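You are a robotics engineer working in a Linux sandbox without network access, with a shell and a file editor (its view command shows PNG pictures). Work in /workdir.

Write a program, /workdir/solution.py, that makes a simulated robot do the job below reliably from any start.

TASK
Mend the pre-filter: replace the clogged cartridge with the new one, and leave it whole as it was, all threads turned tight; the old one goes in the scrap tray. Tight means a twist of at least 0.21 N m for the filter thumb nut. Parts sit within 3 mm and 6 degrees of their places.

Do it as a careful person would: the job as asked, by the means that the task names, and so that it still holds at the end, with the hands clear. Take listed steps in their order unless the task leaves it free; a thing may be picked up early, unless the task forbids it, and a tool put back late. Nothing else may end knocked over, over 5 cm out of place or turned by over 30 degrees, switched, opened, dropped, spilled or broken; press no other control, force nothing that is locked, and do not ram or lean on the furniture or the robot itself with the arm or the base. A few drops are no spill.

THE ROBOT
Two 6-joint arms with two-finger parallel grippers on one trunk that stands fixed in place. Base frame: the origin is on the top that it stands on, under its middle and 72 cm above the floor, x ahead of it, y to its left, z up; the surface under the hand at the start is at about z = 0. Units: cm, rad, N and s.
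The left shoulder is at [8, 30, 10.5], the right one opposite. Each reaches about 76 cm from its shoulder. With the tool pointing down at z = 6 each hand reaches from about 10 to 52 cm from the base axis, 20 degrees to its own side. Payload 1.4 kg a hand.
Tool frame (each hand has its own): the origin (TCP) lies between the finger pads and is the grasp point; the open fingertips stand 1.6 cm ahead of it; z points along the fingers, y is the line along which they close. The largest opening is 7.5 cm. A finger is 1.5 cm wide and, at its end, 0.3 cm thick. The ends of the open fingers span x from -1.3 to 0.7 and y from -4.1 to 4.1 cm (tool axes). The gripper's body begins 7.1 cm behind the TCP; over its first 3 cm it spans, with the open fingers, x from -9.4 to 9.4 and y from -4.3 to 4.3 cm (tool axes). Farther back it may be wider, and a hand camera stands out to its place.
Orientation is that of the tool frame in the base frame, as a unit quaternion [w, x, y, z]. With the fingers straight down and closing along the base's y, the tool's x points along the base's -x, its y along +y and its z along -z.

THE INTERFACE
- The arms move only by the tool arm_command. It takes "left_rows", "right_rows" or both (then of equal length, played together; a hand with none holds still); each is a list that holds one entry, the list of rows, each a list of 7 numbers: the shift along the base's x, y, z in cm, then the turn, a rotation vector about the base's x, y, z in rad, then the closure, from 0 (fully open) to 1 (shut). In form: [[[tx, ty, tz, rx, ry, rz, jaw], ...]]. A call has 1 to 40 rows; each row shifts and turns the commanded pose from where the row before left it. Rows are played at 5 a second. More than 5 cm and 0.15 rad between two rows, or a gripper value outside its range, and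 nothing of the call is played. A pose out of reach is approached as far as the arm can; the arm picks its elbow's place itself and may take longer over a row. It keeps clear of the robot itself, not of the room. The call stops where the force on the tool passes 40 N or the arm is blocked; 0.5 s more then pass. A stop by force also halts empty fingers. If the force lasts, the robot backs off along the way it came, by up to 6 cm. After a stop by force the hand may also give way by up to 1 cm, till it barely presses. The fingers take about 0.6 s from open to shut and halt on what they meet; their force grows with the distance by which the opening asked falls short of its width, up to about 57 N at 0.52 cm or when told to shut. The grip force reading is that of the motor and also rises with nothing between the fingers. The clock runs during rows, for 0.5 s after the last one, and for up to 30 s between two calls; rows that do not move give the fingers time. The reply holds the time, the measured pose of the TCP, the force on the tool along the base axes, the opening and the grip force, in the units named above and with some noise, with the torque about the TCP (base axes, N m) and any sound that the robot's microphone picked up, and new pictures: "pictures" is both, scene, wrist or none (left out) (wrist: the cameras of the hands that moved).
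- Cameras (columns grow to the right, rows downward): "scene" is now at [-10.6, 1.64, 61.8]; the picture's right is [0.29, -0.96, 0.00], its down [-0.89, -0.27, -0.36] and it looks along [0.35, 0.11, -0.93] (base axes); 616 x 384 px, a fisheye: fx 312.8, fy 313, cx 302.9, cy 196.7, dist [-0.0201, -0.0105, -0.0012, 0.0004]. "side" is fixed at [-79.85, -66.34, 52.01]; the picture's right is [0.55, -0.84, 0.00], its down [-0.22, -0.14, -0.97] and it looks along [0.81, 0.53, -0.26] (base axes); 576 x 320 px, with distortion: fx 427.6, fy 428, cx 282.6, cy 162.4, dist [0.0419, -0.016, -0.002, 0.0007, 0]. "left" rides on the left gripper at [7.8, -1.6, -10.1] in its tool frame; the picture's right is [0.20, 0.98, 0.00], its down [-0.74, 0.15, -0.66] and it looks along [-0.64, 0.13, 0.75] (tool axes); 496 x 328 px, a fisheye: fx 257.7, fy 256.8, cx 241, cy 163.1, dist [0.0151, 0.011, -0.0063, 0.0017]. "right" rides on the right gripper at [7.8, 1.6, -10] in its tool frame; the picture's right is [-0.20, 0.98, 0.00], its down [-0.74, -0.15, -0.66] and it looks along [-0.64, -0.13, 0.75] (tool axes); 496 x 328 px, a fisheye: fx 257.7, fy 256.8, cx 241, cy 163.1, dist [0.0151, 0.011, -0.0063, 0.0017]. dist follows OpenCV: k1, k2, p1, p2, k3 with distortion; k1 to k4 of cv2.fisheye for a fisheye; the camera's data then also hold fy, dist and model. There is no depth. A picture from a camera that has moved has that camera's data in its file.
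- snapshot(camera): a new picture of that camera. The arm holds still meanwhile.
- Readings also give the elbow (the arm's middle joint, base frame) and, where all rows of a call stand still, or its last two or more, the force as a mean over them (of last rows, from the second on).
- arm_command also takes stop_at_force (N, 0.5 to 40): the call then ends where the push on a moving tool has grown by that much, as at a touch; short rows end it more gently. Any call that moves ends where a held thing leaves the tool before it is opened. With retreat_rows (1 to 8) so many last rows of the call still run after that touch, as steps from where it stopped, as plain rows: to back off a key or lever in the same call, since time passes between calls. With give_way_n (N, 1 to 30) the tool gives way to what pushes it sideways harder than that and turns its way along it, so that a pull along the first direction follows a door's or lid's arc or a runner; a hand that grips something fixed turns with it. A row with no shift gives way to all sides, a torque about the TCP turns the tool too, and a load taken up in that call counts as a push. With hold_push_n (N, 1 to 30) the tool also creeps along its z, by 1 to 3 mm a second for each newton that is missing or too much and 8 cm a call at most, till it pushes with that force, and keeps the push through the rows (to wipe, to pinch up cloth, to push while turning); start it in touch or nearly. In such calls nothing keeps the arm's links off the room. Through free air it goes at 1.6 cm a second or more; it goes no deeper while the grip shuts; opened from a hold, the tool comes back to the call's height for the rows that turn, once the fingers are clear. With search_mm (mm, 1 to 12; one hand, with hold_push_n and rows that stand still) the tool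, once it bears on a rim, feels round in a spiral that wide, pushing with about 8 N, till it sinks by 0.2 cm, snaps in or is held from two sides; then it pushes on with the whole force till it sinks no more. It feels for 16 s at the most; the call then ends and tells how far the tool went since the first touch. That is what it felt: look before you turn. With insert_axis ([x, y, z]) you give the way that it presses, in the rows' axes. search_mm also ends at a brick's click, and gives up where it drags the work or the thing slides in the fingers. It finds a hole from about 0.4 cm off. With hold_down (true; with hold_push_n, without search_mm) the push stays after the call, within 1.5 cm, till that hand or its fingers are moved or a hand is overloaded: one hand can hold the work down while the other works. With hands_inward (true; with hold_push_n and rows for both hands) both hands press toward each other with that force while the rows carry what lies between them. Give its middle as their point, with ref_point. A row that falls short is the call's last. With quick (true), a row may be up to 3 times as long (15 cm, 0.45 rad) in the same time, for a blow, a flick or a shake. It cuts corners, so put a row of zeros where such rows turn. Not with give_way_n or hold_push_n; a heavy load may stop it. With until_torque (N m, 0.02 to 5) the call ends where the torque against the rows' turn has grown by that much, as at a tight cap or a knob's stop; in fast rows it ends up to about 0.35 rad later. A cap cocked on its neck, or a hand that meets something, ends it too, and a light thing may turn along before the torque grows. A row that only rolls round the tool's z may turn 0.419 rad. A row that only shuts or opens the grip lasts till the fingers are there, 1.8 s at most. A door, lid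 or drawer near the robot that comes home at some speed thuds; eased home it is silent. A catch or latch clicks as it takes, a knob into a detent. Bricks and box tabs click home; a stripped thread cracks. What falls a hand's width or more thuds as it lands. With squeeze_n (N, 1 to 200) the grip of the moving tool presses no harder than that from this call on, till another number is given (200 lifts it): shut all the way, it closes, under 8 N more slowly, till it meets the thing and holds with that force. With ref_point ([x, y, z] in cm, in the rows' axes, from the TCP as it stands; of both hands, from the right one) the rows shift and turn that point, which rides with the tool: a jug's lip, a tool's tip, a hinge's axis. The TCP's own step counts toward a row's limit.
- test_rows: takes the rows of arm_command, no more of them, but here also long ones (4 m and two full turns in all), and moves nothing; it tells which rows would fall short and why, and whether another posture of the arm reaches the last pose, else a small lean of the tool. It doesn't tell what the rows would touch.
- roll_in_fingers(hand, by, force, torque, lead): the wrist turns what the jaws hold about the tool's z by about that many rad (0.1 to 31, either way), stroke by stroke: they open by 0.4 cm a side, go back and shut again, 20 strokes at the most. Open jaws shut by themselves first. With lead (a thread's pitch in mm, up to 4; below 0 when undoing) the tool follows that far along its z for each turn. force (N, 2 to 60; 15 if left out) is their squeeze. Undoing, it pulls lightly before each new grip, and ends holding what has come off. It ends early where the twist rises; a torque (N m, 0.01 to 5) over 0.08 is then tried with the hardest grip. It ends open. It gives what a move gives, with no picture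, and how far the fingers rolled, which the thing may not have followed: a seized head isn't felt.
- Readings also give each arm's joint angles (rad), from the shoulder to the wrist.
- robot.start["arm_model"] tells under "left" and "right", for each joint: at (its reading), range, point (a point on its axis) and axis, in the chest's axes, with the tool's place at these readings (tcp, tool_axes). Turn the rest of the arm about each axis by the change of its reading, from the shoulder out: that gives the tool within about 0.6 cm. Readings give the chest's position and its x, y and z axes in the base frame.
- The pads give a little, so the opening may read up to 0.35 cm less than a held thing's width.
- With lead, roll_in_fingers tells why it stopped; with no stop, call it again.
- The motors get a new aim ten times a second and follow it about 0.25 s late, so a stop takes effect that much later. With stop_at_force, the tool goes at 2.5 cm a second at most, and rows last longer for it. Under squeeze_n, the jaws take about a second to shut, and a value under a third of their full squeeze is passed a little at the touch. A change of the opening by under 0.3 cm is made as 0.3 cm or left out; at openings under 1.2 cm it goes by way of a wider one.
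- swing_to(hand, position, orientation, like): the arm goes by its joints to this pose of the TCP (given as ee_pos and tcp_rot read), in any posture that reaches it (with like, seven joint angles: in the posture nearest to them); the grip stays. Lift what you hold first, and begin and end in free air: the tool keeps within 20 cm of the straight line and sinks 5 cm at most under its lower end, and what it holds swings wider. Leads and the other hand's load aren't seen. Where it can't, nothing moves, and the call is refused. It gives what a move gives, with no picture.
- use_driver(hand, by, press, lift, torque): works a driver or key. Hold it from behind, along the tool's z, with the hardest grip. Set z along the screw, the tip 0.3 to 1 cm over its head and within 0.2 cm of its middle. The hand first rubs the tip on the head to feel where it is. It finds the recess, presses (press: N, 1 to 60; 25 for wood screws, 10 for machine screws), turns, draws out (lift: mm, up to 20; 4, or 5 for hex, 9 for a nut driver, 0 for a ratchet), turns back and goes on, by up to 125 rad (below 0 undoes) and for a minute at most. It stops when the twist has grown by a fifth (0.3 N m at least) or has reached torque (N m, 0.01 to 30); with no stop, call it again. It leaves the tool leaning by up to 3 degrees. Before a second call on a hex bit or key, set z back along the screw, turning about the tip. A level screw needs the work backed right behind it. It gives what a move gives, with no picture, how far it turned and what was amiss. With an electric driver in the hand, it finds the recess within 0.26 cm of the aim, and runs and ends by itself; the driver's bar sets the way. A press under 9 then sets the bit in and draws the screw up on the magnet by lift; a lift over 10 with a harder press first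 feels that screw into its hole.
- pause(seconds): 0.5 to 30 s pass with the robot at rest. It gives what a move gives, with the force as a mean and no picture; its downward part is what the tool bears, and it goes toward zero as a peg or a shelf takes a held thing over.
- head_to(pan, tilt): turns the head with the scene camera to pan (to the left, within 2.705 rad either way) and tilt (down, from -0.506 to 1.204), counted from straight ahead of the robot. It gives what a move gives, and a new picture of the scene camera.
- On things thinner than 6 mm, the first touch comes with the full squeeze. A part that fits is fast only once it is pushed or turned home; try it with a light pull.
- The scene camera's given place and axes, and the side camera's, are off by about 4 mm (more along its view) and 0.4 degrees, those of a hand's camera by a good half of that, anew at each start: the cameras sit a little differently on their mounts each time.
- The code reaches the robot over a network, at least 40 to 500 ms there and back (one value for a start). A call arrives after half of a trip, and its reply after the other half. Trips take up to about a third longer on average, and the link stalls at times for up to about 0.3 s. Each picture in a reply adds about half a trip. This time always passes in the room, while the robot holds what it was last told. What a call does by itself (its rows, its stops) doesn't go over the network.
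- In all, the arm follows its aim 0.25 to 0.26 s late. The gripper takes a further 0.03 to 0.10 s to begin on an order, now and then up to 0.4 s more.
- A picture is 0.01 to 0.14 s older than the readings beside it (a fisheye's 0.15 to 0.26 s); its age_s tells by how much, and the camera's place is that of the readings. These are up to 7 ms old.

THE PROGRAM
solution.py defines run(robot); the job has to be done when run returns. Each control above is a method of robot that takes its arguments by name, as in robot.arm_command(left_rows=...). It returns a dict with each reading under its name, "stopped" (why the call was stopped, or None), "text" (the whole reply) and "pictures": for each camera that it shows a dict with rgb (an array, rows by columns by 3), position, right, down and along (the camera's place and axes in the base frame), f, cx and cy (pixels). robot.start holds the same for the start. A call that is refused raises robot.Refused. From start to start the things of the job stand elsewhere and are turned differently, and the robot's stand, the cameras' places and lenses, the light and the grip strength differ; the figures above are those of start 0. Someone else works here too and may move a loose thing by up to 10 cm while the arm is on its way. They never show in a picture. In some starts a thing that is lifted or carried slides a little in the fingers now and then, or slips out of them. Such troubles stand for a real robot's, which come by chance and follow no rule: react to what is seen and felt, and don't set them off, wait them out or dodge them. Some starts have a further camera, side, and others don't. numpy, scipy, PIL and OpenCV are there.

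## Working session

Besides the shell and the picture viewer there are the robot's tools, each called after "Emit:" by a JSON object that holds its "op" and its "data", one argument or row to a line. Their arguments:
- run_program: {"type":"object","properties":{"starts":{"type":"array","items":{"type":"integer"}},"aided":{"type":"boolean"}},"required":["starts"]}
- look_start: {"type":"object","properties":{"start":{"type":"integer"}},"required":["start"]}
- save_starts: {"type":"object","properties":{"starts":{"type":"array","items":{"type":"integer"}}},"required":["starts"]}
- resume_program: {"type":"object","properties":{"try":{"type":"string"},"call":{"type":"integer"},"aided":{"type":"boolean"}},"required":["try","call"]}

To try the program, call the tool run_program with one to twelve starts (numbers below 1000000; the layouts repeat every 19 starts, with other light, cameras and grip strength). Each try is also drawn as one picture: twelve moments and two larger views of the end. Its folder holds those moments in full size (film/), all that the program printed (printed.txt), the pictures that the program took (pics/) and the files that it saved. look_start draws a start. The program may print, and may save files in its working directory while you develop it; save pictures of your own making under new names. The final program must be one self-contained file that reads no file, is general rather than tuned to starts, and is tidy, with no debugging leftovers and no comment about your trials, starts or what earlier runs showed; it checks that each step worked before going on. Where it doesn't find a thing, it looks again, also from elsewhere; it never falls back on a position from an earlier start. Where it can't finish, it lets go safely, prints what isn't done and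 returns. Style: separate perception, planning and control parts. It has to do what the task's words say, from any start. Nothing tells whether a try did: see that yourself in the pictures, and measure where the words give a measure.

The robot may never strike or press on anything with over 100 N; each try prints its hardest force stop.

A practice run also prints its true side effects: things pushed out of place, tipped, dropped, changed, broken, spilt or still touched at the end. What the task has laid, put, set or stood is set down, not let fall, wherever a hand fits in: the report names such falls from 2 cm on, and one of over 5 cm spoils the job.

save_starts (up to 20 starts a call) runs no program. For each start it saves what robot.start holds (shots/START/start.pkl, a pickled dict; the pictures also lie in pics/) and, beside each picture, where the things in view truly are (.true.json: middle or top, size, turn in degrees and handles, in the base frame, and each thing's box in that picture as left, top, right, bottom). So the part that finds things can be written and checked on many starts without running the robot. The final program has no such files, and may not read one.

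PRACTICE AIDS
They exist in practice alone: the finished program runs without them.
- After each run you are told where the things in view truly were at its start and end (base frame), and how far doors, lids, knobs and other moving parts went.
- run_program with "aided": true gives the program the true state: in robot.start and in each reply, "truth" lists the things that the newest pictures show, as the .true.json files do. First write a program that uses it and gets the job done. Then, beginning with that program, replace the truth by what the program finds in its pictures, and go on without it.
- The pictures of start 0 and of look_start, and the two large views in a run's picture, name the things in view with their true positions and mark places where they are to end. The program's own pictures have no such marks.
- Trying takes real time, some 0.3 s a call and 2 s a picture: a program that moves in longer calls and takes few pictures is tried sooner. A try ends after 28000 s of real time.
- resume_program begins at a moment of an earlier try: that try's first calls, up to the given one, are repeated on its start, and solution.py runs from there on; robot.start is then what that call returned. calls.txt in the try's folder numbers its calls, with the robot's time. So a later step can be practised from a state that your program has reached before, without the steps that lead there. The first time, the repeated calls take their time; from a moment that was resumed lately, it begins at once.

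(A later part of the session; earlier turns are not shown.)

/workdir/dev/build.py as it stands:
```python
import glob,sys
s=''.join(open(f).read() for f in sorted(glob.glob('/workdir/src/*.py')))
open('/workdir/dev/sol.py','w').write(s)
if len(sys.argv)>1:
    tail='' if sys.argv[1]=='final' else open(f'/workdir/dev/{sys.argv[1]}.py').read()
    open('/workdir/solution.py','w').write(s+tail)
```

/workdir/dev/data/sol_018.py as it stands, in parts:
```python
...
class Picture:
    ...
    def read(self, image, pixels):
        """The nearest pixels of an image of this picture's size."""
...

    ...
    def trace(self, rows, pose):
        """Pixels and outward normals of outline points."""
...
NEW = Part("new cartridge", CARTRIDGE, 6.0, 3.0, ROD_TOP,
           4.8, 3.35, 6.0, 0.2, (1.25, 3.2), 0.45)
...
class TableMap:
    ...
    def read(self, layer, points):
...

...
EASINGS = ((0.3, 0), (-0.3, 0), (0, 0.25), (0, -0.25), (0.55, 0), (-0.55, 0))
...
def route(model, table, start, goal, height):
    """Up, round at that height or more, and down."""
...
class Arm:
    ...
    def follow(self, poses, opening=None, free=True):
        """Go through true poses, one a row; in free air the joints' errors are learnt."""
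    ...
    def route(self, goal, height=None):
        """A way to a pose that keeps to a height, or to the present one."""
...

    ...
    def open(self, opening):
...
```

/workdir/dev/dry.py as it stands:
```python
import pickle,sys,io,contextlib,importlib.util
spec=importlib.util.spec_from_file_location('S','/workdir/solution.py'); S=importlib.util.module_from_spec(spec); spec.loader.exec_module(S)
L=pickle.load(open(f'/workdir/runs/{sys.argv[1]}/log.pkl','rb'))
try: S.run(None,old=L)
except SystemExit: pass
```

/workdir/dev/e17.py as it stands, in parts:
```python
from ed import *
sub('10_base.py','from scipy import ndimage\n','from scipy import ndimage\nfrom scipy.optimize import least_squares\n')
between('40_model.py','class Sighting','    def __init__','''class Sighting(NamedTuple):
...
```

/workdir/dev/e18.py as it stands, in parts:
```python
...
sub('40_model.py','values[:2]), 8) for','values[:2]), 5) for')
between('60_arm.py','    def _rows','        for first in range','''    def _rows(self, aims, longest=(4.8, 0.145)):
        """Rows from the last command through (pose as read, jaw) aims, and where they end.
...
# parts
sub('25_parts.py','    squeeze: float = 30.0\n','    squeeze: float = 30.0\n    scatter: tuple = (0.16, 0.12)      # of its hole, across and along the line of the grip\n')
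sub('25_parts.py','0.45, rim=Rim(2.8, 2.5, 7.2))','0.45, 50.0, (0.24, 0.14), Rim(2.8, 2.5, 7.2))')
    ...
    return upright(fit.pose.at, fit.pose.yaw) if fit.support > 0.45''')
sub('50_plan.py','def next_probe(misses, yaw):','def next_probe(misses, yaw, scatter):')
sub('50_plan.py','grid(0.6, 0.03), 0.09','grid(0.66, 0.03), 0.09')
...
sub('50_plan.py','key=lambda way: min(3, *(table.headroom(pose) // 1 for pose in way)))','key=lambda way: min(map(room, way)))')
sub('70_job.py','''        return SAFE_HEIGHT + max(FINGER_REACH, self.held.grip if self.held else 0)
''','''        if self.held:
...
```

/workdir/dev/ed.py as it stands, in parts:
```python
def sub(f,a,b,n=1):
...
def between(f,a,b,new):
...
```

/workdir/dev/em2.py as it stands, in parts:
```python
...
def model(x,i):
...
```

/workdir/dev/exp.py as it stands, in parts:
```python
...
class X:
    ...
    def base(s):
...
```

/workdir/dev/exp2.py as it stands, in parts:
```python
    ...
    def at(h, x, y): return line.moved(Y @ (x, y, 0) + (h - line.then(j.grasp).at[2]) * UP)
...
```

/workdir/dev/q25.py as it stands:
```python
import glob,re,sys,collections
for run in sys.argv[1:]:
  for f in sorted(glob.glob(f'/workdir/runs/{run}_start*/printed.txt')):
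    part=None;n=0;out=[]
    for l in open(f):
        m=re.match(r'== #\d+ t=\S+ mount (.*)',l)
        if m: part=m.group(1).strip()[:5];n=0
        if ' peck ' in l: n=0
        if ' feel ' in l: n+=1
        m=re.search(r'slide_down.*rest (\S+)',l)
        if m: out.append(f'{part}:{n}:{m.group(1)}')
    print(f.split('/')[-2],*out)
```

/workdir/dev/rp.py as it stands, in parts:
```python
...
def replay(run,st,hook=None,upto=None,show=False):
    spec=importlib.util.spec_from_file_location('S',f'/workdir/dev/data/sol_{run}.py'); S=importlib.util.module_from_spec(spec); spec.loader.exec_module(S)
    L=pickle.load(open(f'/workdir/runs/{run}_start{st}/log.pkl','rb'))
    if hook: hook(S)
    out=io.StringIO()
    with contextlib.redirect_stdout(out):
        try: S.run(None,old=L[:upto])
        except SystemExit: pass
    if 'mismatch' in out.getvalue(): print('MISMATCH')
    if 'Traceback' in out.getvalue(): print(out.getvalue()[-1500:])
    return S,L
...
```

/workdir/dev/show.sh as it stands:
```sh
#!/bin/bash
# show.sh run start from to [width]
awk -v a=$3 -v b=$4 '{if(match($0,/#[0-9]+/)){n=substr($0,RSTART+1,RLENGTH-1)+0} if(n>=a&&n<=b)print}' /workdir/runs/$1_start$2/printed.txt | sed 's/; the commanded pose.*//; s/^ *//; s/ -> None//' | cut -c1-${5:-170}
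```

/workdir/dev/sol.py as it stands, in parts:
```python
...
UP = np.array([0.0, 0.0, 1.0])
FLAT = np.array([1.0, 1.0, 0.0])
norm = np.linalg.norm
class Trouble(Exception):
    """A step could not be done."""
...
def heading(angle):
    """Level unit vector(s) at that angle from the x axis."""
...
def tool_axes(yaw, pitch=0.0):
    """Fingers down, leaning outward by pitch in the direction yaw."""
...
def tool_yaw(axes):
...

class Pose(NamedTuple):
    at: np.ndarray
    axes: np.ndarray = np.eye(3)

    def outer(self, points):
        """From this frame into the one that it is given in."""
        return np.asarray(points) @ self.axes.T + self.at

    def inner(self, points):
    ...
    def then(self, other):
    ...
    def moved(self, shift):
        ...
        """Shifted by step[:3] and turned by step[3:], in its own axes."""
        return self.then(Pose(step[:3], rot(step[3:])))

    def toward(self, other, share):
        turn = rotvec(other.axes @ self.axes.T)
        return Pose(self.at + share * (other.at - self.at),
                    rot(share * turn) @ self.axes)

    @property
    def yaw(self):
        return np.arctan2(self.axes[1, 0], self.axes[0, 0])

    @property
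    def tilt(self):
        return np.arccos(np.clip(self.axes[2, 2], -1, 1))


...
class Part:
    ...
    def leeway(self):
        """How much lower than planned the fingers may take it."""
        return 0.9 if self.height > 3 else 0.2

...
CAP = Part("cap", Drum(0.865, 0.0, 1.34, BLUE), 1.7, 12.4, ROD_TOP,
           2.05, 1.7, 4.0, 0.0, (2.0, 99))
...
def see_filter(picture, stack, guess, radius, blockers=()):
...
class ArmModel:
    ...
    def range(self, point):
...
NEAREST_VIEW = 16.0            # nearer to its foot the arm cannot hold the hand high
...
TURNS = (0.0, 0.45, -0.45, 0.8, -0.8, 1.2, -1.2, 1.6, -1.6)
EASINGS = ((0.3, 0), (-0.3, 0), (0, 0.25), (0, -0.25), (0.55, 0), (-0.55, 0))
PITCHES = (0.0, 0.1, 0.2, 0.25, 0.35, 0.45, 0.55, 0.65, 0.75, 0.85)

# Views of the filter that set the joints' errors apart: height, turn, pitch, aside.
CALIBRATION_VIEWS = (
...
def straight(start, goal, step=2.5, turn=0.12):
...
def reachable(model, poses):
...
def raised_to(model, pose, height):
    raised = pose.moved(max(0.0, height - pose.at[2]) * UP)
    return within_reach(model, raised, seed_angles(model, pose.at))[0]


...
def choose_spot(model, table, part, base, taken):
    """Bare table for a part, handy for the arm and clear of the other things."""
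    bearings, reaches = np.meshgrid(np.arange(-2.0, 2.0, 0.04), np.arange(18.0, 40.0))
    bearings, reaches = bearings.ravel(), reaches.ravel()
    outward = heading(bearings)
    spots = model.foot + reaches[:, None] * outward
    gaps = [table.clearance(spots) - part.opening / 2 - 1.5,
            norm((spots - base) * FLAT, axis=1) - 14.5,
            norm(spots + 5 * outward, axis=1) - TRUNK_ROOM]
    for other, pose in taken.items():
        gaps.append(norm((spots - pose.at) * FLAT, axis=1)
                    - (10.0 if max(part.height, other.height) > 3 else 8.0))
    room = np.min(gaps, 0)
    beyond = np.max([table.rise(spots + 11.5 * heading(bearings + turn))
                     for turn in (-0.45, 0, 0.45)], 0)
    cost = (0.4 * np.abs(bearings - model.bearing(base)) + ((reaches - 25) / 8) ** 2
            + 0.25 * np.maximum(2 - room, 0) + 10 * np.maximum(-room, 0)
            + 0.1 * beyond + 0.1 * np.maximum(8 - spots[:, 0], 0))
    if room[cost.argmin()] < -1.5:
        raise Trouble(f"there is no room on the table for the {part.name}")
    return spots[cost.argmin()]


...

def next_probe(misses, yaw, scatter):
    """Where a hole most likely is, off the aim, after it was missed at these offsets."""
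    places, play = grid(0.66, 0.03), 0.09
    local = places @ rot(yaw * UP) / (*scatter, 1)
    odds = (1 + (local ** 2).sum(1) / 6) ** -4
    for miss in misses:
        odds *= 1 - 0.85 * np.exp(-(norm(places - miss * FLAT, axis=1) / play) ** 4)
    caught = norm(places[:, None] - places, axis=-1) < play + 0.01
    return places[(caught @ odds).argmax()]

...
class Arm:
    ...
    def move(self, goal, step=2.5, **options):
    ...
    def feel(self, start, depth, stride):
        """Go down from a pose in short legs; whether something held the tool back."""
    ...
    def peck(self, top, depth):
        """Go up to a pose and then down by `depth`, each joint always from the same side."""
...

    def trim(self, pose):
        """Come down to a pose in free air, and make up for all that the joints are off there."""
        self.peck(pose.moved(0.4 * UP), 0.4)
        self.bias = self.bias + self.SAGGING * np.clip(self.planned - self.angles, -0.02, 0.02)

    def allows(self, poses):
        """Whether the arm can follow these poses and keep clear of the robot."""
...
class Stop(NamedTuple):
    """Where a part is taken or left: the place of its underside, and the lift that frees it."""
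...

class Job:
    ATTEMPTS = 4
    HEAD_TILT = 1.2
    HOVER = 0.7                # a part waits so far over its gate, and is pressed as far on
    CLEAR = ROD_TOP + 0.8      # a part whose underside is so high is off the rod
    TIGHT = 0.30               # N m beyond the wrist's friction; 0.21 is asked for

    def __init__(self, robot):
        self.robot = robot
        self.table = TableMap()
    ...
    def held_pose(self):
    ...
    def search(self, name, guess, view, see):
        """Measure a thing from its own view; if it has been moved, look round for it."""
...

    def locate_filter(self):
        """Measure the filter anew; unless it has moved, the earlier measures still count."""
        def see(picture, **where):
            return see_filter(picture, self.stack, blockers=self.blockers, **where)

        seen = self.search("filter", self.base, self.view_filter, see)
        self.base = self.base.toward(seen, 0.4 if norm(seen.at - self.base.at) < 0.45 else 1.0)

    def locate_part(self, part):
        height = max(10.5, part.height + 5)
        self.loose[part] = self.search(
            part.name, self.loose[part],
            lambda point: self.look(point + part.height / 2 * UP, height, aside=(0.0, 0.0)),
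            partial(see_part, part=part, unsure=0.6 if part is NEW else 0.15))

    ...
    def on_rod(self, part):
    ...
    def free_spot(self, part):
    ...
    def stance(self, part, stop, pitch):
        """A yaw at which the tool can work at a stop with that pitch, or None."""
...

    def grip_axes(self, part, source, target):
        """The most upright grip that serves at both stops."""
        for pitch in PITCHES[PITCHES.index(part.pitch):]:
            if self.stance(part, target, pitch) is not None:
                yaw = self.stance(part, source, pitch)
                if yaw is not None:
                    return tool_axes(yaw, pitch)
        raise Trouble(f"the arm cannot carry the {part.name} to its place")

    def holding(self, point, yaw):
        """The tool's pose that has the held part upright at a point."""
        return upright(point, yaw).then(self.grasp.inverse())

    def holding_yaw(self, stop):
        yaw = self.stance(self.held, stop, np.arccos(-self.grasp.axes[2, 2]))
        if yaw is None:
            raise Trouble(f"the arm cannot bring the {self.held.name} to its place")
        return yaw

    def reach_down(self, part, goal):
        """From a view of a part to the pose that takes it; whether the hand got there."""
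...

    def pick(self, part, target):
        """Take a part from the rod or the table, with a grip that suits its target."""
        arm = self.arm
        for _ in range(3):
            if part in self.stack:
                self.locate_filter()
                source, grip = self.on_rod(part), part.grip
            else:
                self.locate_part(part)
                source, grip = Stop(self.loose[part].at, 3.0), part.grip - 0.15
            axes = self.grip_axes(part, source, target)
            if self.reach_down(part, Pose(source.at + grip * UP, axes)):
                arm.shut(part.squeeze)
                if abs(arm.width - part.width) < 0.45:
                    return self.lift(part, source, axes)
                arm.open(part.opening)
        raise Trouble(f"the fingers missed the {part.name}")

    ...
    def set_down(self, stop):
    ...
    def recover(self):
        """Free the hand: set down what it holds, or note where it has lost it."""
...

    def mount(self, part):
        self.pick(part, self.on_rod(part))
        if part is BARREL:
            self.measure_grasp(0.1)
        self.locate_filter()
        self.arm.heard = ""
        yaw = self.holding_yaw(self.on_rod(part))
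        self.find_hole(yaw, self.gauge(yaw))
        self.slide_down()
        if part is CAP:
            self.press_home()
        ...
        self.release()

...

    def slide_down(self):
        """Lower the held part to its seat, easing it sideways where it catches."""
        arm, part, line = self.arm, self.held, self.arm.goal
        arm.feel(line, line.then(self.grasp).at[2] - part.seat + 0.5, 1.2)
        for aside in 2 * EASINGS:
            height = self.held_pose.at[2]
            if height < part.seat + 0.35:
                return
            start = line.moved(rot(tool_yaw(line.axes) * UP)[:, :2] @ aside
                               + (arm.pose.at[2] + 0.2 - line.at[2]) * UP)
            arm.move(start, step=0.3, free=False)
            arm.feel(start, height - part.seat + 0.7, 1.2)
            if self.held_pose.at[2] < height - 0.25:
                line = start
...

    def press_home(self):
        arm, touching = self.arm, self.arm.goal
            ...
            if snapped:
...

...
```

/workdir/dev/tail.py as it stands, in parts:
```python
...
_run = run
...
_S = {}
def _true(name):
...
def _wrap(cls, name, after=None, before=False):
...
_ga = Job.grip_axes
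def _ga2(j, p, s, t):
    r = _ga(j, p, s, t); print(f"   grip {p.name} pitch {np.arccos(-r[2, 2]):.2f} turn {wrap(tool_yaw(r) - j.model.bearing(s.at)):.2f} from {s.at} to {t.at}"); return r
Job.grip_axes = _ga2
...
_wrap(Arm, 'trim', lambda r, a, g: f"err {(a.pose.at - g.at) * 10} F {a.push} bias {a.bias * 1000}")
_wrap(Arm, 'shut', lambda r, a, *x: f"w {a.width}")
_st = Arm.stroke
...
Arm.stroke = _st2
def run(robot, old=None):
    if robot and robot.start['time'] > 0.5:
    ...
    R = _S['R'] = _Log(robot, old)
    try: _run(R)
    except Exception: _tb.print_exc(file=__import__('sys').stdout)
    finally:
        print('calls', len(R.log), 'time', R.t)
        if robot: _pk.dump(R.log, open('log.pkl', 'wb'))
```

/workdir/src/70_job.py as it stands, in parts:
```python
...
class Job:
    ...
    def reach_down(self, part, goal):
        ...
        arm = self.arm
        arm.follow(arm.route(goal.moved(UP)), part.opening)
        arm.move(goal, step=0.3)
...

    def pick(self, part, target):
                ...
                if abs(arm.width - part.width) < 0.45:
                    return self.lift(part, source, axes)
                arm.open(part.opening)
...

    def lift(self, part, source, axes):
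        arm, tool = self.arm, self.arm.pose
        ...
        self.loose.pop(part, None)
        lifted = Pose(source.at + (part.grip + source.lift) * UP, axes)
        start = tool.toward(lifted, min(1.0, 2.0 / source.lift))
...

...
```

```bash
cd /workdir; dev/show.sh 018 45 0 2000 200 | grep -v test_rows | grep -n -i -E "seal|TROUBLE" | head -40; grep -c test_rows runs/018_start45/printed.txt; grep test_rows runs/018_start45/printed.txt | tail -60 | cut -c1-260 | sed 's/^ *//' | awk '{$1="";$2="";print}' | sed 's/[0-9.]\+/N/g' | sort | uniq -c | sort -rn | head
```

```text
77:== #179 t=337.4 stow seal
81:grip seal pitch 0.10 turn 0.00 from [18.46 -4.1   9.  ] to [ 21.96 -38.29   0.  ]
84:#190 t=356.3 pick seal ([ 21.96 -38.29   0.  ] 3.00) [ 0.31 -0.01  2.  ] w 3.38
124:== #281 t=493.6 mount seal
126:#283 t=500.7 locate_part seal [ 21.95 -38.45  -0.  ]
127:grip seal pitch 0.10 turn 0.45 from [ 21.95 -38.45  -0.  ] to [18.44 -4.07  9.  ]
133:#296 t=523.9 locate_part seal [ 13.07 -39.22  -0.03]
134:!! #376 t=523.9 TROUBLE the arm cannot carry the seal to its place
137:== #379 t=546.1 mount seal
139:#381 t=551.0 locate_part seal [ 13.09 -39.25  -0.  ]
140:!! #461 t=551.0 TROUBLE the arm cannot carry the seal to its place
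143:== #464 t=573.1 mount seal
145:#466 t=577.4 locate_part seal [ 13.07 -39.2    0.  ]
146:!! #546 t=577.4 TROUBLE the arm cannot carry the seal to its place
149:== #549 t=599.4 mount seal
151:#551 t=603.7 locate_part seal [ 13.09 -39.22  -0.01]
152:!! #631 t=603.7 TROUBLE the arm cannot carry the seal to its place
153:Could not put on the seal: the arm cannot carry the seal to its place.
154:Not done: put on the seal; put on the barrel; put on the cover; put on the thumb nut; tighten the thumb nut; put on the cap; check the filter
287
      6   test_rows right hand would fall short: row N, N, N, N, N, N, N, N (row N: the arm would meet the robot's body; short by N cm and N rad; no clear po
      6   test_rows right hand would fall short: row N, N, N, N, N, N, N (row N: the arm would meet the robot's body; short by N cm and N rad; no clear postur
      5   test_rows right hand would fall short: row N, N, N, N, N, N, N, N, N, N, N, N, N, N, N, N, N, N, N (row N: joint N at its end (N is at the s
      5   test_rows right hand would fall short: row N, N, N, N, N, N, N, N, N, N, N, N, N, N, N, N, N, N (row N: joint N at its end (N is at the shoul
      5   test_rows right hand would fall short: row N, N, N, N, N, N, N, N, N (row N: the arm would meet the robot's body; short by N cm and N rad; no clea
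      5   test_rows right hand would fall short: row N, N, N, N, N, N, N, N (row N: the arm would meet the robot's body; short by N cm and N rad; no clear
      5   test_rows right hand would fall short: row N, N, N, N, N, N (row N: the arm would meet the robot's body; short by N cm and N rad; no clear posture re
      4   test_rows right hand would fall short: row N, N, N, N, N, N, N, N, N, N (row N: the arm would meet the robot's body; short by N cm and N rad; no
      3   test_rows right hand would fall short: row N, N, N, N, N, N, N, N, N, N, N, N, N, N, N, N, N (row N: joint N at its end (N is at the shoulder)
      2   test_rows right hand would fall short: row N, N, N, N, N, N, N, N, N, N, N, N, N, N, N, N (row N: joint N at its end (N is at the shoulder); sh
```

```bash
cd /workdir/dev; cp -r ../src src_018; cat > exp3.py <<'EOF'


def run(robot):
    job = Job(robot)
    arm = job.arms[1]; m = arm.model
    print('foot', m.foot, m.pivots[:2])
    for bearing in (-0.9, 0.0, 0.9):
        porch = Pose(m.foot + 22 * heading(bearing) + 12 * UP, tool_axes(bearing, 0.0))
        first = straight(arm.goal, porch, 8, 0.4)
        for z in (2, 5, 9):
            for turn in (0, 0.8, 1.6):
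                row = []
                for pitch in (-0.45, -0.25, 0, 0.25):
                    s = ''
                    for r in (8, 10, 12, 14, 16, 18):
                        pose = Pose(m.foot + r * heading(bearing) + z * UP, tool_axes(bearing + turn, pitch))
                        if not reachable(m, [pose]): s += 'j'; continue
                        mid = Pose(porch.at * FLAT + z * UP, pose.axes)
                        s += '+' if arm.allows(first + straight(porch, mid, 5, 0.4) + straight(mid, pose, 2)) else 'b'
                    row.append(s)
                print(f'b{bearing} z{z} t{turn}', *row)
EOF
python build.py exp3
```

```text
(no output)
```

Emit:
{"op": "run_program", "data": {
  "starts": [45]
}}

```text
start 45: the program ran to its end; ended at 106 s after 645 calls; force stops 0; side effects: none; picture: runs/022_start45/film.png
truly, at the start (base frame, cm): water filter base middle [18.2, -4.3, 6.6], turned -136.0 degrees; new cartridge middle [16.5, 19.3, 3.5], turned -82.0 degrees; filter barrel middle [18.2, -4.3, 6.6], turned -136.0 degrees; filter cover middle [18.2, -4.3, 10.3], turned -136.0 degrees; filter thumb nut middle [18.2, -4.3, 11.7], turned -136.0 degrees; rod cap middle [18.2, -4.3, 13.3], turned -136.0 degrees; clogged cartridge middle [18.2, -4.3, 6.0], turned -136.0 degrees; scrap tray top [21.7, -24.3, 0.4], turned -85.0 degrees; scrap tray middle [21.7, -24.3, 1.3], turned -85.0 degrees; water filter leaflet middle [42.1, -5.6, 13.3], turned -94.0 degrees; blue cartridge tray middle [16.5, 19.3, 1.1], turned -82.0 degrees; rechargeable battery middle [64.2, 15.5, 31.5], turned 90.0 degrees; flat batteries drawer middle [67.7, 13.8, 30.4], slid to 0.0 (shut 0.0, open 9.0); coat buttons drawer middle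 [67.7, 13.8, 37.0], slid to 0.0 (shut 0.0, open 9.0); spare pegs drawer middle [67.7, 4.6, 30.4], slid to 0.0 (shut 0.0, open 9.0); odds and ends drawer middle [67.7, -13.8, 30.4], slid to 0.0 (shut 0.0, open 9.0)
truly, at the end (base frame, cm): water filter base middle [18.2, -4.3, 6.6], turned -136.0 degrees; new cartridge middle [16.5, 19.3, 3.5], turned -82.0 degrees; filter barrel middle [18.2, -4.3, 6.6], turned -136.0 degrees; filter cover middle [18.2, -4.3, 10.3], turned -136.0 degrees; filter thumb nut middle [18.2, -4.3, 11.7], turned -136.0 degrees; rod cap middle [18.2, -4.3, 13.3], turned -136.0 degrees; clogged cartridge middle [18.2, -4.3, 6.0], turned -136.0 degrees; scrap tray top [21.7, -24.3, 0.4], turned -85.0 degrees; scrap tray middle [21.7, -24.3, 1.3], turned -85.0 degrees; water filter leaflet middle [42.1, -5.6, 13.3], turned -94.0 degrees; blue cartridge tray middle [16.5, 19.3, 1.1], turned -82.0 degrees; rechargeable battery middle [64.2, 15.5, 31.5], turned 90.0 degrees; flat batteries drawer middle [67.7, 13.8, 30.4], slid to 0.0 (shut 0.0, open 9.0); coat buttons drawer middle [67.7, 13.8, 37.0], slid to 0.0 (shut 0.0, open 9.0); spare pegs drawer middle [67.7, 4.6, 30.4], slid to 0.0 (shut 0.0, open 9.0); odds and ends drawer middle [67.7, -13.8, 30.4], slid to 0.0 (shut 0.0, open 9.0)
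truly, parts that move: flat batteries drawer slides from 0 (shut) to 90 (open) mm: 0 at the start, 0 to 0 on the way, 0 at the end; coat buttons drawer slides from 0 (shut) to 90 (open) mm: 0 at the start, 0 to 0 on the way, 0 at the end; spare pegs drawer slides from 0 (shut) to 90 (open) mm: 0 at the start, 0 to 0 on the way, 0 at the end; odds and ends drawer slides from 0 (shut) to 90 (open) mm: 0 at the start, 0 to 0 on the way, 0 at the end
foot [  5.99 -29.98   0.  ] [[  5.99 -29.98   6.41]
 [  7.99 -29.96  10.5 ]]
b-0.9 z2 t0 bb++++ bbb+++ bbbbb+ bbbbbb
b-0.9 z2 t0.8 bb++++ bbb+++ bbb+++ bb++++
b-0.9 z2 t1.6 bb++++ bbb+++ bbb+++ bbbb++
b-0.9 z5 t0 bb++++ bb++++ bbbb++ bbbbbb
b-0.9 z5 t0.8 b+++++ bb++++ bb++++ bb++++
b-0.9 z5 t1.6 bbb+++ bbb+++ bbb+++ bbb+++
b-0.9 z9 t0 ++++++ b+++++ bb++++ bbbb++
b-0.9 z9 t0.8 b+++++ b+++++ b+++++ bb++++
b-0.9 z9 t1.6 bb++++ bb++++ bb++++ jb++++
b0.0 z2 t0 bb++++ bbb+++ bbbbb+ bbbbbb
b0.0 z2 t0.8 bb++++ bbb+++ bbb+++ bbb+++
b0.0 z2 t1.6 bb++++ bbb+++ bbb+++ bbb+++
b0.0 z5 t0 b+++++ bb++++ bbbb++ bbbbb+
b0.0 z5 t0.8 b+++++ bb++++ bb++++ bb++++
b0.0 z5 t1.6 bbb+++ bbb+++ bbb+++ bbb+++
b0.0 z9 t0 b+++++ b+++++ bb++++ bbbb++
b0.0 z9 t0.8 b+++++ b+++++ b+++++ bb++++
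b0.0 z9 t1.6 bb++++ bb++++ bb++++ jb++++
b0.9 z2 t0 bb++++ bbb+++ bbbb++ bbbbbb
b0.9 z2 t0.8 bbb+++ bbb+++ bbb+++ bbbb++
b0.9 z2 t1.6 bbbb++ bbbb++ bbbb++ bbbb++
b0.9 z5 t0 bb++++ bb++++ bbbb++ bbbbbb
b0.9 z5 t0.8 bbb+++ bbb+++ bbb+++ bbb+++
b0.9 z5 t1.6 bbbb++ bbbb++ bbb+++ bbb+++
b0.9 z9 t0 b+++++ b+++++ bb++++ bbbb++
b0.9 z9 t0.8 b+++++ b+++++ b+++++ bb++++
b0.9 z9 t1.6 bb++++ bb++++ bb++++ jb++++
```

```bash
cd /workdir/dev; cat > e40.py <<'EOF'
from ed import *
# --- sliding down with sweeps
between('70_job.py','    def slide_down(self):','    def press_home(self):','''    def slide_down(self):
        """Lower the held part to its seat; where it catches, rub it about till it sinks."""
        arm, part, line = self.arm, self.held, self.arm.goal
        for sweeps in sweep_patterns(tool_yaw(line.axes)):
            arm.feel(line, line.then(self.grasp).at[2] - part.seat + 0.5, 1.2)
            if self.held_pose.at[2] < part.seat + 0.35:
                return
            line = line.moved((arm.pose.at[2] - line.at[2]) * UP)
            arm.rub(line, sweeps)
            line = line.moved((arm.pose.at[2] - line.at[2]) * UP)
        raise Trouble(f"the {part.name} does not reach its seat")

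''')
sub('60_arm.py','    def trim(self, pose):','''    def rub(self, resting, offsets):
        """Sweep through offsets from a resting pose with a light push, till the tool sinks."""
        self.peck(resting.moved(0.2 * UP), 0.5)
        for offset in offsets:
            if self.pose.at[2] < resting.at[2] - 0.15:
                break
            self.move(resting.moved(offset - 0.3 * UP), step=0.1, free=False)

    def trim(self, pose):''')
sub('50_plan.py','EASINGS = ((0.3, 0), (-0.3, 0), (0, 0.25), (0, -0.25), (0.55, 0), (-0.55, 0))\n','')
sub('50_plan.py','def next_probe(','''def sweep_patterns(yaw):
    """Sets of level offsets, between which a part sweeps across its hole in a star."""
    for index, width in enumerate(3 * (0.3, 0.3, 0.4, 0.3, 0.5)):
        yield width * heading(yaw + (np.pi + 0.55) * np.arange(5 * index, 5 * index + 5))


def next_probe(''')
# --- the filter's place with a tall part in the hand
sub('25_parts.py','''    @property
    def hang(self):''','''    @property
    def tall(self):
        return self.height > 3

    @property
    def hang(self):''')
sub('25_parts.py','return 0.9 if self.height > 3 else 0.2','return 0.9 if self.tall else 0.2')
sub('50_plan.py','(10.0 if max(part.height, other.height) > 3 else 8.0)','(10.0 if part.tall or other.tall else 8.0)')
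between('70_job.py','    def locate_filter(self):','    def locate_part(self, part):','''    def locate_filter(self):
        """Measure the filter anew; unless it has moved, the earlier measures still count.

        Past a tall part in the hand, the view only tells whether it has moved.
        """
        def see(picture, **where):
            return see_filter(picture, self.stack, blockers=self.blockers, **where)

        seen = self.search("filter", self.base, self.view_filter, see)
        weight, error = (0.0, 1.0) if self.held and self.held.tall else (0.4, 0.45)
        self.base = self.base.toward(seen, weight if norm(seen.at - self.base.at) < error else 1.0)

''')
sub('70_job.py','''    def mount(self, part):
        self.pick(part, self.on_rod(part))
''','''    def fetch(self, part):
        """Take a loose part for the rod; one that stands awkwardly is first moved."""
        try:
            self.pick(part, self.on_rod(part))
        except Awkward:
            spot = self.free_spot(part)
            self.pick(part, spot, PITCHES + INWARD_PITCHES)
            self.set_down(spot)
            self.pick(part, self.on_rod(part))

    def mount(self, part):
        if part.tall:
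            self.locate_filter()
        self.fetch(part)
''')
# --- parts near the arm's foot
sub('50_plan.py','PITCHES = (0.0, 0.1, 0.2, 0.25, 0.35, 0.45, 0.55, 0.65, 0.75, 0.85)\n','PITCHES = (0.0, 0.1, 0.2, 0.25, 0.35, 0.45, 0.55, 0.65, 0.75, 0.85)\nINWARD_PITCHES = (-0.2, -0.35, -0.5, -0.65, -0.8)\n')
sub('50_plan.py','''    raised = pose.moved(max(0.0, height - pose.at[2]) * UP)
''','''    rise = max(0.0, height - pose.at[2])
    outward = np.clip(NEAREST_VIEW - model.range(pose.at), 0, rise)
    raised = pose.moved(rise * UP + outward * heading(model.bearing(pose.at)))
''')
between('70_job.py','    def grip_axes(self','    def holding(self','''    def grip_axes(self, part, source, target, pitches):
        """The first of these grips that serves at both stops."""
        for pitch in pitches:
            if self.stance(part, target, pitch) is not None:
                yaw = self.stance(part, source, pitch)
                if yaw is not None:
                    return tool_axes(yaw, pitch)
        raise Awkward(f"the arm cannot carry the {part.name} to its place")

''')
sub('70_job.py','''        yaw = self.stance(self.held, stop, np.arccos(-self.grasp.axes[2, 2]))
''','''        yaw = self.stance(self.held, stop, tool_pitch(self.grasp.axes.T))
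''')
sub('10_base.py','''class Pose(NamedTuple):''','''def tool_pitch(axes):
    return np.arctan2(axes[2, 0], -axes[2, 2])


class Pose(NamedTuple):''')
sub('70_job.py','''    def pick(self, part, target):
''','''    def pick(self, part, target, pitches=None):
''')
sub('70_job.py','''            axes = self.grip_axes(part, source, target)
            if self.reach_down(part, Pose(source.at + grip * UP, axes)):
''','''            axes = self.grip_axes(part, source, target,
                                  pitches or PITCHES[PITCHES.index(part.pitch):])
            goal = Pose(source.at + grip * UP - part.bite * axes[:, 2] * FLAT, axes)
            if self.reach_down(part, goal):
''')
sub('25_parts.py','''    @property
    def leeway(self):''','''    @property
    def bite(self):
        """How far beyond the TCP the fingers meet it."""
        return 0.0 if self.tall else 1.2

    @property
    def leeway(self):''')
sub('70_job.py','''class Job:
''','''class Awkward(Trouble):
    """No grip serves both where a part is and where it is to go."""


class Job:
''')
EOF
python e40.py; python build.py; python - <<'EOF'
import sol as S, numpy as np
for p in (-0.5,0,0.3):
    print(S.tool_pitch(S.tool_axes(0.7,p)))
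EOF
grep -n "FINGER_TIP\|FINGER_ROOT\|HAND_UNDERSIDE" -A2 ../src/20_shapes.py | head -40
```

```text
0.5
0.0
-0.3
16:FINGER_TIP = [(-2.6, 0, -1.2), (-0.675, 0, 1.5), (0.57, 0, 1.54),
17-              (0.74, 0.2, 1.39), (0.68, 0.71, -1.2)]
18:FINGER_ROOT = [(0.7, 2.5, -4.9), (0.7, 2.7, -7.1), (0.7, 0, -7.1)]
19-FINGER_BACK = [(-6.5, 0, -6.7)]
20:HAND_UNDERSIDE = [(x, y, -7.1) for x in (-9.4, -4.7, 0, 4.7, 9.4) for y in (-4.3, 0, 4.3)]
21-HAND_BODY = [(-6, -7, -5), (-6, 7, -5), (4, 7, -8), (4, -7, -8)]
22-
--
144:            corners = self.corners(FINGER_TIP, side)
145-            for a, b in zip(corners, corners[1:]):
146-                outward = side * unit(np.cross(b - a, a - eye))
```

```bash
cd /workdir/dev; cat > e41.py <<'EOF'
from ed import *
sub('10_base.py','np.arctan2(axes[2, 0], -axes[2, 2])','np.arctan2(-axes[2, 0], -axes[2, 2])')
sub('70_job.py','return self.lift(part, source, axes)','return self.lift(part, source, goal)')
sub('70_job.py','def lift(self, part, source, axes):','def lift(self, part, source, goal):')
sub('70_job.py','lifted = Pose(source.at + (part.grip + source.lift) * UP, axes)','lifted = goal.moved(source.lift * UP)')
sub('70_job.py','arm.follow(arm.route(goal.moved(UP)), part.opening)','arm.follow(arm.route(goal.moved((2.5 if part.tall else 1.0) * UP)), part.opening)')
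t=open('tail.py').read()
t=t.replace("def _ga2(j, p, s, t):\n    r = _ga(j, p, s, t); print(f\"   grip {p.name} pitch {np.arccos(-r[2, 2]):.2f}","def _ga2(j, p, s, t, *a):\n    r = _ga(j, p, s, t, *a); print(f\"   grip {p.name} pitch {tool_pitch(r):.2f}")
t=t.replace("_wrap(Arm, 'shut',","_wrap(Arm, 'rub', lambda r, a, g, o: f\"h {_S['job'].held_pose.at[2]:.2f} sank {(g.at - a.pose.at)[2] * 10:.1f} F {a.push}\")\n_wrap(Arm, 'shut',")
t=t.replace("""    try: _run(R)
    except Exception: _tb.print_exc(file=__import__('sys').stdout)
    finally:
        print('calls', len(R.log), 'time', R.t)
        if robot: _pk.dump(R.log, open('log.pkl', 'wb'))
""","""    import sys, io
    real = sys.stdout
    if robot: sys.stdout = buf = io.StringIO()
    try: _run(R)
    except Exception: print('!! CRASH', _tb.format_exc()[-900:].replace('\\n', '\\n!! '))
    finally:
        sys.stdout = real
        if robot:
            open('trace.txt', 'w').write(buf.getvalue())
            for l in buf.getvalue().splitlines():
                if l.startswith(('!!', '>>', 'Could', 'The ')): print(l[:160])
            _pk.dump(R.log, open('log.pkl', 'wb'))
""")
t=t.replace("def run(robot, old=None):","def run(robot, old=None):",1)
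open('tail.py','w').write(t)
s=open('show.sh').read()
s=s.replace("awk -v","f=/workdir/runs/$1_start$2/trace.txt; [ -f $f ] || f=/workdir/runs/$1_start$2/printed.txt\nawk -v").replace("print}' /workdir/runs/$1_start$2/printed.txt","print}' $f")
open('show.sh','w').write(s)
EOF
python e41.py; cat show.sh; grep -n "_ga2" tail.py | cut -c1-150; sed -i 's/Traceback/CRASH/' rp.py; sed -i "s#printed.txt')):#[pt]r[ia][nc]*.txt')):#" q25.py
python build.py tail
# resume test of start 45: keep the old behaviour up to the resumed moment
cat > exp4.py <<'EOF'

import importlib.util as _iu
_sp = _iu.spec_from_file_location('O', '/workdir/dev/data/sol_018.py'); _O = _iu.module_from_spec(_sp)
_src = open('/workdir/dev/src_018/70_job.py').read()
_ns = {}
import textwrap as _tw
def _oldfn(name, nxt):
    code = _tw.dedent(_src[_src.index(f'    def {name}('):_src.index(f'    def {nxt}(')])
    g = dict(globals(), EASINGS=((0.3, 0), (-0.3, 0), (0, 0.25), (0, -0.25), (0.55, 0), (-0.55, 0))); exec(code, g); return g[name]
_newslide, _oldslide = Job.slide_down, _oldfn('slide_down', 'press_home')
Job.slide_down = lambda j: (_oldslide if j.held is NEW else _newslide)(j)
_newmount = Job.mount
def _m(j, part):
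    if part is NEW:
        j.locate_filter = lambda: j.__dict__.pop('locate_filter')
    return _newmount(j, part)
Job.mount = _m
EOF
cat tail.py exp4.py > exp4t.py; python build.py exp4t; (time python dry.py 018_start45) 2>&1 | grep -v "test_rows" | grep -E "mismatch|grip |CRASH|real|!!" | head -30
```

```text
#!/bin/bash
# show.sh run start from to [width]
f=/workdir/runs/$1_start$2/trace.txt; [ -f $f ] || f=/workdir/runs/$1_start$2/printed.txt
awk -v a=$3 -v b=$4 '{if(match($0,/#[0-9]+/)){n=substr($0,RSTART+1,RLENGTH-1)+0} if(n>=a&&n<=b)print}' $f | sed 's/; the commanded pose.*//; s/^ *//; s/ -> None//' | cut -c1-${5:-170}
80:def _ga2(j, p, s, t, *a):
82:Job.grip_axes = _ga2
   grip cap pitch 0.10 turn 0.00 from [18.38 -4.11 12.4 ] to [ 30.27 -35.92   0.  ]
!! CRASH e "/workdir/solution.py", line 1617, in reach_down
!!     arm.settle(goal, 0.12, tries=4, upright=1.0)
!!     ~~~~~~~~~~^^^^^^^^^^^^^^^^^^^^^^^^^^^^^^^^^^
!!   File "/workdir/solution.py", line 2004, in g
!!     r = f(*a, **k)
!!   File "/workdir/solution.py", line 1305, in settle
!!     self._send([(self.model.as_read(self.angles + self.bias + ahead), self.jaw)])
!!     ~~~~~~~~~~^^^^^^^^^^^^^^^^^^^^^^^^^^^^^^^^^^^^^^^^^^^^^^^^^^^^^^^^^^^^^^^^^^^
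!!   File "/workdir/solution.py", line 1194, in _send
!!     self._take(reply, () if self.stopped or short else way)
!!     ~~~~~~~~~~^^^^^^^^^^^^^^^^^^^^^^^^^^^^^^^^^^^^^^^^^^^^^
!!   File "/workdir/solution.py", line 1157, in _take
!!     read = self.model.angles_of(reply)
!!   File "/workdir/solution.py", line 822, in angles_of
!!     angles = np.array(reply[self.side + "_joint angles"])[JOINTS]
!!                       ~~~~~^^^^^^^^^^^^^^^^^^^^^^^^^^^^^
!! KeyError: 'right_joint angles'
!! 
real	0m7.142s
```

```bash
cd /workdir/dev; cat > exp5.py <<'EOF'

def _steps(j):
    yield "a", j.survey
    yield "b", j.calibrate
    yield "c", partial(j.stow, CAP)
    def trial(part, r, b):
        b *= 1 if j.arm.side == 'left' else -1
        near = Stop(j.model.foot + r * heading(b), 3.0)
        print('>> trial', part.name, r, b)
        j.pick(part, near, PITCHES + INWARD_PITCHES); j.set_down(near)
        print('>> placed', j.loose[part].at, 'wanted', near.at, 'true', _true(part.name))
        j.fetch(part)
        print('>> fetched pitch', round(tool_pitch(j.grasp.axes.T), 2), 'w', j.arm.width, 't', _S['R'].t)
        j.set_down(j.free_spot(part))
    for part, r, b in ((CAP, 14, 0.9), (CAP, 11.5, 1.1), (CAP, 9.8, 0.9), (NEW, 14, 0.9), (NEW, 11.5, 1.0)):
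        yield f"{part.name} {r}", partial(trial, part, r, b)
Job.steps = _steps
Job.ATTEMPTS = 1
def _att(j, step):
    try: return step()
    except Trouble as e:
        print('>> failed', e); j.recover()
Job.attempt = _att
EOF
cat tail.py exp5.py > exp5t.py; python build.py exp5t
```

```text
(no output)
```

Emit:
{"op": "run_program", "data": {
  "starts": [45,40],
  "aided": true
}}

```text
start 45: the program ran to its end; ended at 407 s after 536 calls; force stops 0; side effects: none; picture: runs/023_start45/film.png
truly, at the start (base frame, cm): water filter base middle [18.2, -4.3, 6.6], turned -136.0 degrees; new cartridge middle [16.5, 19.3, 3.5], turned -82.0 degrees; filter barrel middle [18.2, -4.3, 6.6], turned -136.0 degrees; filter cover middle [18.2, -4.3, 10.3], turned -136.0 degrees; filter thumb nut middle [18.2, -4.3, 11.7], turned -136.0 degrees; rod cap middle [18.2, -4.3, 13.3], turned -136.0 degrees; clogged cartridge middle [18.2, -4.3, 6.0], turned -136.0 degrees; scrap tray top [21.7, -24.3, 0.4], turned -85.0 degrees; scrap tray middle [21.7, -24.3, 1.3], turned -85.0 degrees; water filter leaflet middle [42.1, -5.6, 13.3], turned -94.0 degrees; blue cartridge tray middle [16.5, 19.3, 1.1], turned -82.0 degrees; rechargeable battery middle [64.2, 15.5, 31.5], turned 90.0 degrees; flat batteries drawer middle [67.7, 13.8, 30.4], slid to 0.0 (shut 0.0, open 9.0); coat buttons drawer middle [67.7, 13.8, 37.0], slid to 0.0 (shut 0.0, open 9.0); spare pegs drawer middle [67.7, 4.6, 30.4], slid to 0.0 (shut 0.0, open 9.0); odds and ends drawer middle [67.7, -13.8, 30.4], slid to 0.0 (shut 0.0, open 9.0)
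truly, at the end (base frame, cm): water filter base middle [18.2, -4.3, 6.6], turned -136.0 degrees; new cartridge middle [25.5, -47.3, 3.0], turned 158.0 degrees; filter barrel middle [18.2, -4.3, 6.6], turned -136.0 degrees; filter cover middle [18.2, -4.3, 10.3], turned -136.0 degrees; filter thumb nut middle [18.2, -4.3, 11.7], turned -136.0 degrees; rod cap middle [30.3, -36.0, 0.9], turned 145.0 degrees; clogged cartridge middle [18.2, -4.3, 6.0], turned -136.0 degrees; scrap tray top [21.7, -24.3, 0.4], turned -85.0 degrees; scrap tray middle [21.7, -24.3, 1.3], turned -85.0 degrees; blue cartridge tray middle [16.4, 19.3, 1.1], turned -82.0 degrees
truly, parts that move: flat batteries drawer slides from 0 (shut) to 90 (open) mm: 0 at the start, 0 to 0 on the way, 0 at the end; coat buttons drawer slides from 0 (shut) to 90 (open) mm: 0 at the start, 0 to 0 on the way, 0 at the end; spare pegs drawer slides from 0 (shut) to 90 (open) mm: 0 at the start, 0 to 0 on the way, 0 at the end; odds and ends drawer slides from 0 (shut) to 90 (open) mm: 0 at the start, 0 to 0 on the way, 0 at the end
>> trial cap 14 -0.9
>> placed [ 14.69 -41.03  -0.01] wanted [ 14.69 -40.95   0.  ] true [ 14.8 -41.2   0. ]
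>> fetched pitch 0.1 w 1.66 t 157.9
>> trial cap 11.5 -1.1
!! #232 t=179.6 TROUBLE the arm cannot carry the cap to its place
>> failed the arm cannot carry the cap to its place
>> trial cap 9.8 -0.9
!! #355 t=218.0 TROUBLE the arm cannot carry the cap to its place
>> failed the arm cannot carry the cap to its place
>> trial new cartridge 14 -0.9
>> placed [ 14.64 -41.09  -0.2 ] wanted [ 14.69 -40.95   0.  ] true [ 14.3 -41.4   0. ]
>> fetched pitch 0.2 w 3.28 t 324.5
>> trial new cartridge 11.5 -1.0
!! #521 t=378.7 TROUBLE the arm cannot bring the new cartridge to its place
>> failed the arm cannot bring the new cartridge to its place
The filter is whole and tight, with the new cartridge in it.

start 40: the program ran to its end; ended at 549 s after 663 calls; force stops 0; side effects: none; picture: runs/023_start40/film.png
truly, at the start (base frame, cm): water filter base middle [17.2, 9.6, 6.6], turned -61.0 degrees; new cartridge middle [20.5, 30.0, 3.5], turned -90.0 degrees; cartridge seal middle [17.2, 9.6, 9.6], turned -61.0 degrees; filter barrel middle [17.2, 9.6, 6.6], turned -61.0 degrees; filter cover middle [17.2, 9.6, 10.3], turned -61.0 degrees; filter thumb nut middle [17.2, 9.6, 11.7], turned -61.0 degrees; rod cap middle [17.2, 9.6, 13.3], turned -61.0 degrees; clogged cartridge middle [17.2, 9.6, 6.0], turned -61.0 degrees; scrap tray top [20.5, -20.0, 0.4], turned -90.0 degrees; blue cartridge tray middle [20.5, 30.0, 1.1], turned -90.0 degrees; scrap tray middle [20.5, -20.0, 1.3], turned -90.0 degrees; water filter leaflet middle [47.5, 0.4, 13.3], turned -85.0 degrees; rechargeable battery middle [64.2, 20.5, 31.5], turned 90.0 degrees; flat batteries drawer middle [67.7, 18.8, 30.4], slid to 0.0 (shut 0.0, open 9.0); spare pegs drawer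 middle [67.7, 9.6, 30.4], slid to 0.0 (shut 0.0, open 9.0); odds and ends drawer middle [67.7, -8.8, 30.4], slid to 0.0 (shut 0.0, open 9.0)
truly, at the end (base frame, cm): water filter base middle [17.2, 9.6, 6.6], turned -61.0 degrees; new cartridge middle [30.9, 40.8, 3.0], turned -160.0 degrees; cartridge seal middle [17.2, 9.6, 9.6], turned -61.0 degrees; filter barrel middle [17.2, 9.6, 6.6], turned -61.0 degrees; filter cover middle [17.2, 9.6, 10.3], turned -61.0 degrees; filter thumb nut middle [17.2, 9.6, 11.7], turned -61.0 degrees; rod cap middle [33.0, 28.0, 0.9], turned -26.0 degrees; clogged cartridge middle [17.2, 9.6, 6.0], turned -61.0 degrees; scrap tray top [20.5, -20.0, 0.4], turned -90.0 degrees; blue cartridge tray middle [20.5, 30.0, 1.1], turned -90.0 degrees; scrap tray middle [20.5, -20.0, 1.3], turned -90.0 degrees
truly, parts that move: flat batteries drawer slides from 0 (shut) to 90 (open) mm: 0 at the start, 0 to 0 on the way, 0 at the end; spare pegs drawer slides from 0 (shut) to 90 (open) mm: 0 at the start, 0 to 0 on the way, 0 at the end; odds and ends drawer slides from 0 (shut) to 90 (open) mm: 0 at the start, 0 to 0 on the way, 0 at the end; spare batteries drawer slides from 0 (shut) to 90 (open) mm: 0 at the start, 0 to 0 on the way, 0 at the end; coat buttons drawer slides from 0 (shut) to 90 (open) mm: 0 at the start, 0 to 0 on the way, 0 at the end
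>> trial cap 14 0.9
>> placed [14.58 40.99 -0.05] wanted [14.7  40.97  0.  ] true [14.7 41.   0. ]
>> fetched pitch -0.0 w 1.71 t 154.4
>> trial cap 11.5 1.1
>> placed [11.21 40.19 -0.07] wanted [11.22 40.25  0.  ] true [11.2 40.2  0. ]
!! #294 t=237.8 TROUBLE the arm cannot carry the cap to its place
>> fetched pitch -0.0 w 1.68 t 343.2
>> trial cap 9.8 0.9
!! #567 t=364.2 TROUBLE the arm cannot carry the cap to its place
>> failed the arm cannot carry the cap to its place
>> trial new cartridge 14 0.9
>> placed [14.68 40.96  0.08] wanted [14.7  40.97  0.  ] true [14.8 41.1  0. ]
>> fetched pitch 0.2 w 3.28 t 452.0
>> trial new cartridge 11.5 1.0
>> placed [12.2  39.74  0.11] wanted [12.21 39.68  0.  ] true [12.6 41.1  0. ]
>> fetched pitch 0.19 w 3.51 t 525.1
The filter is whole and tight, with the new cartridge in it.
```

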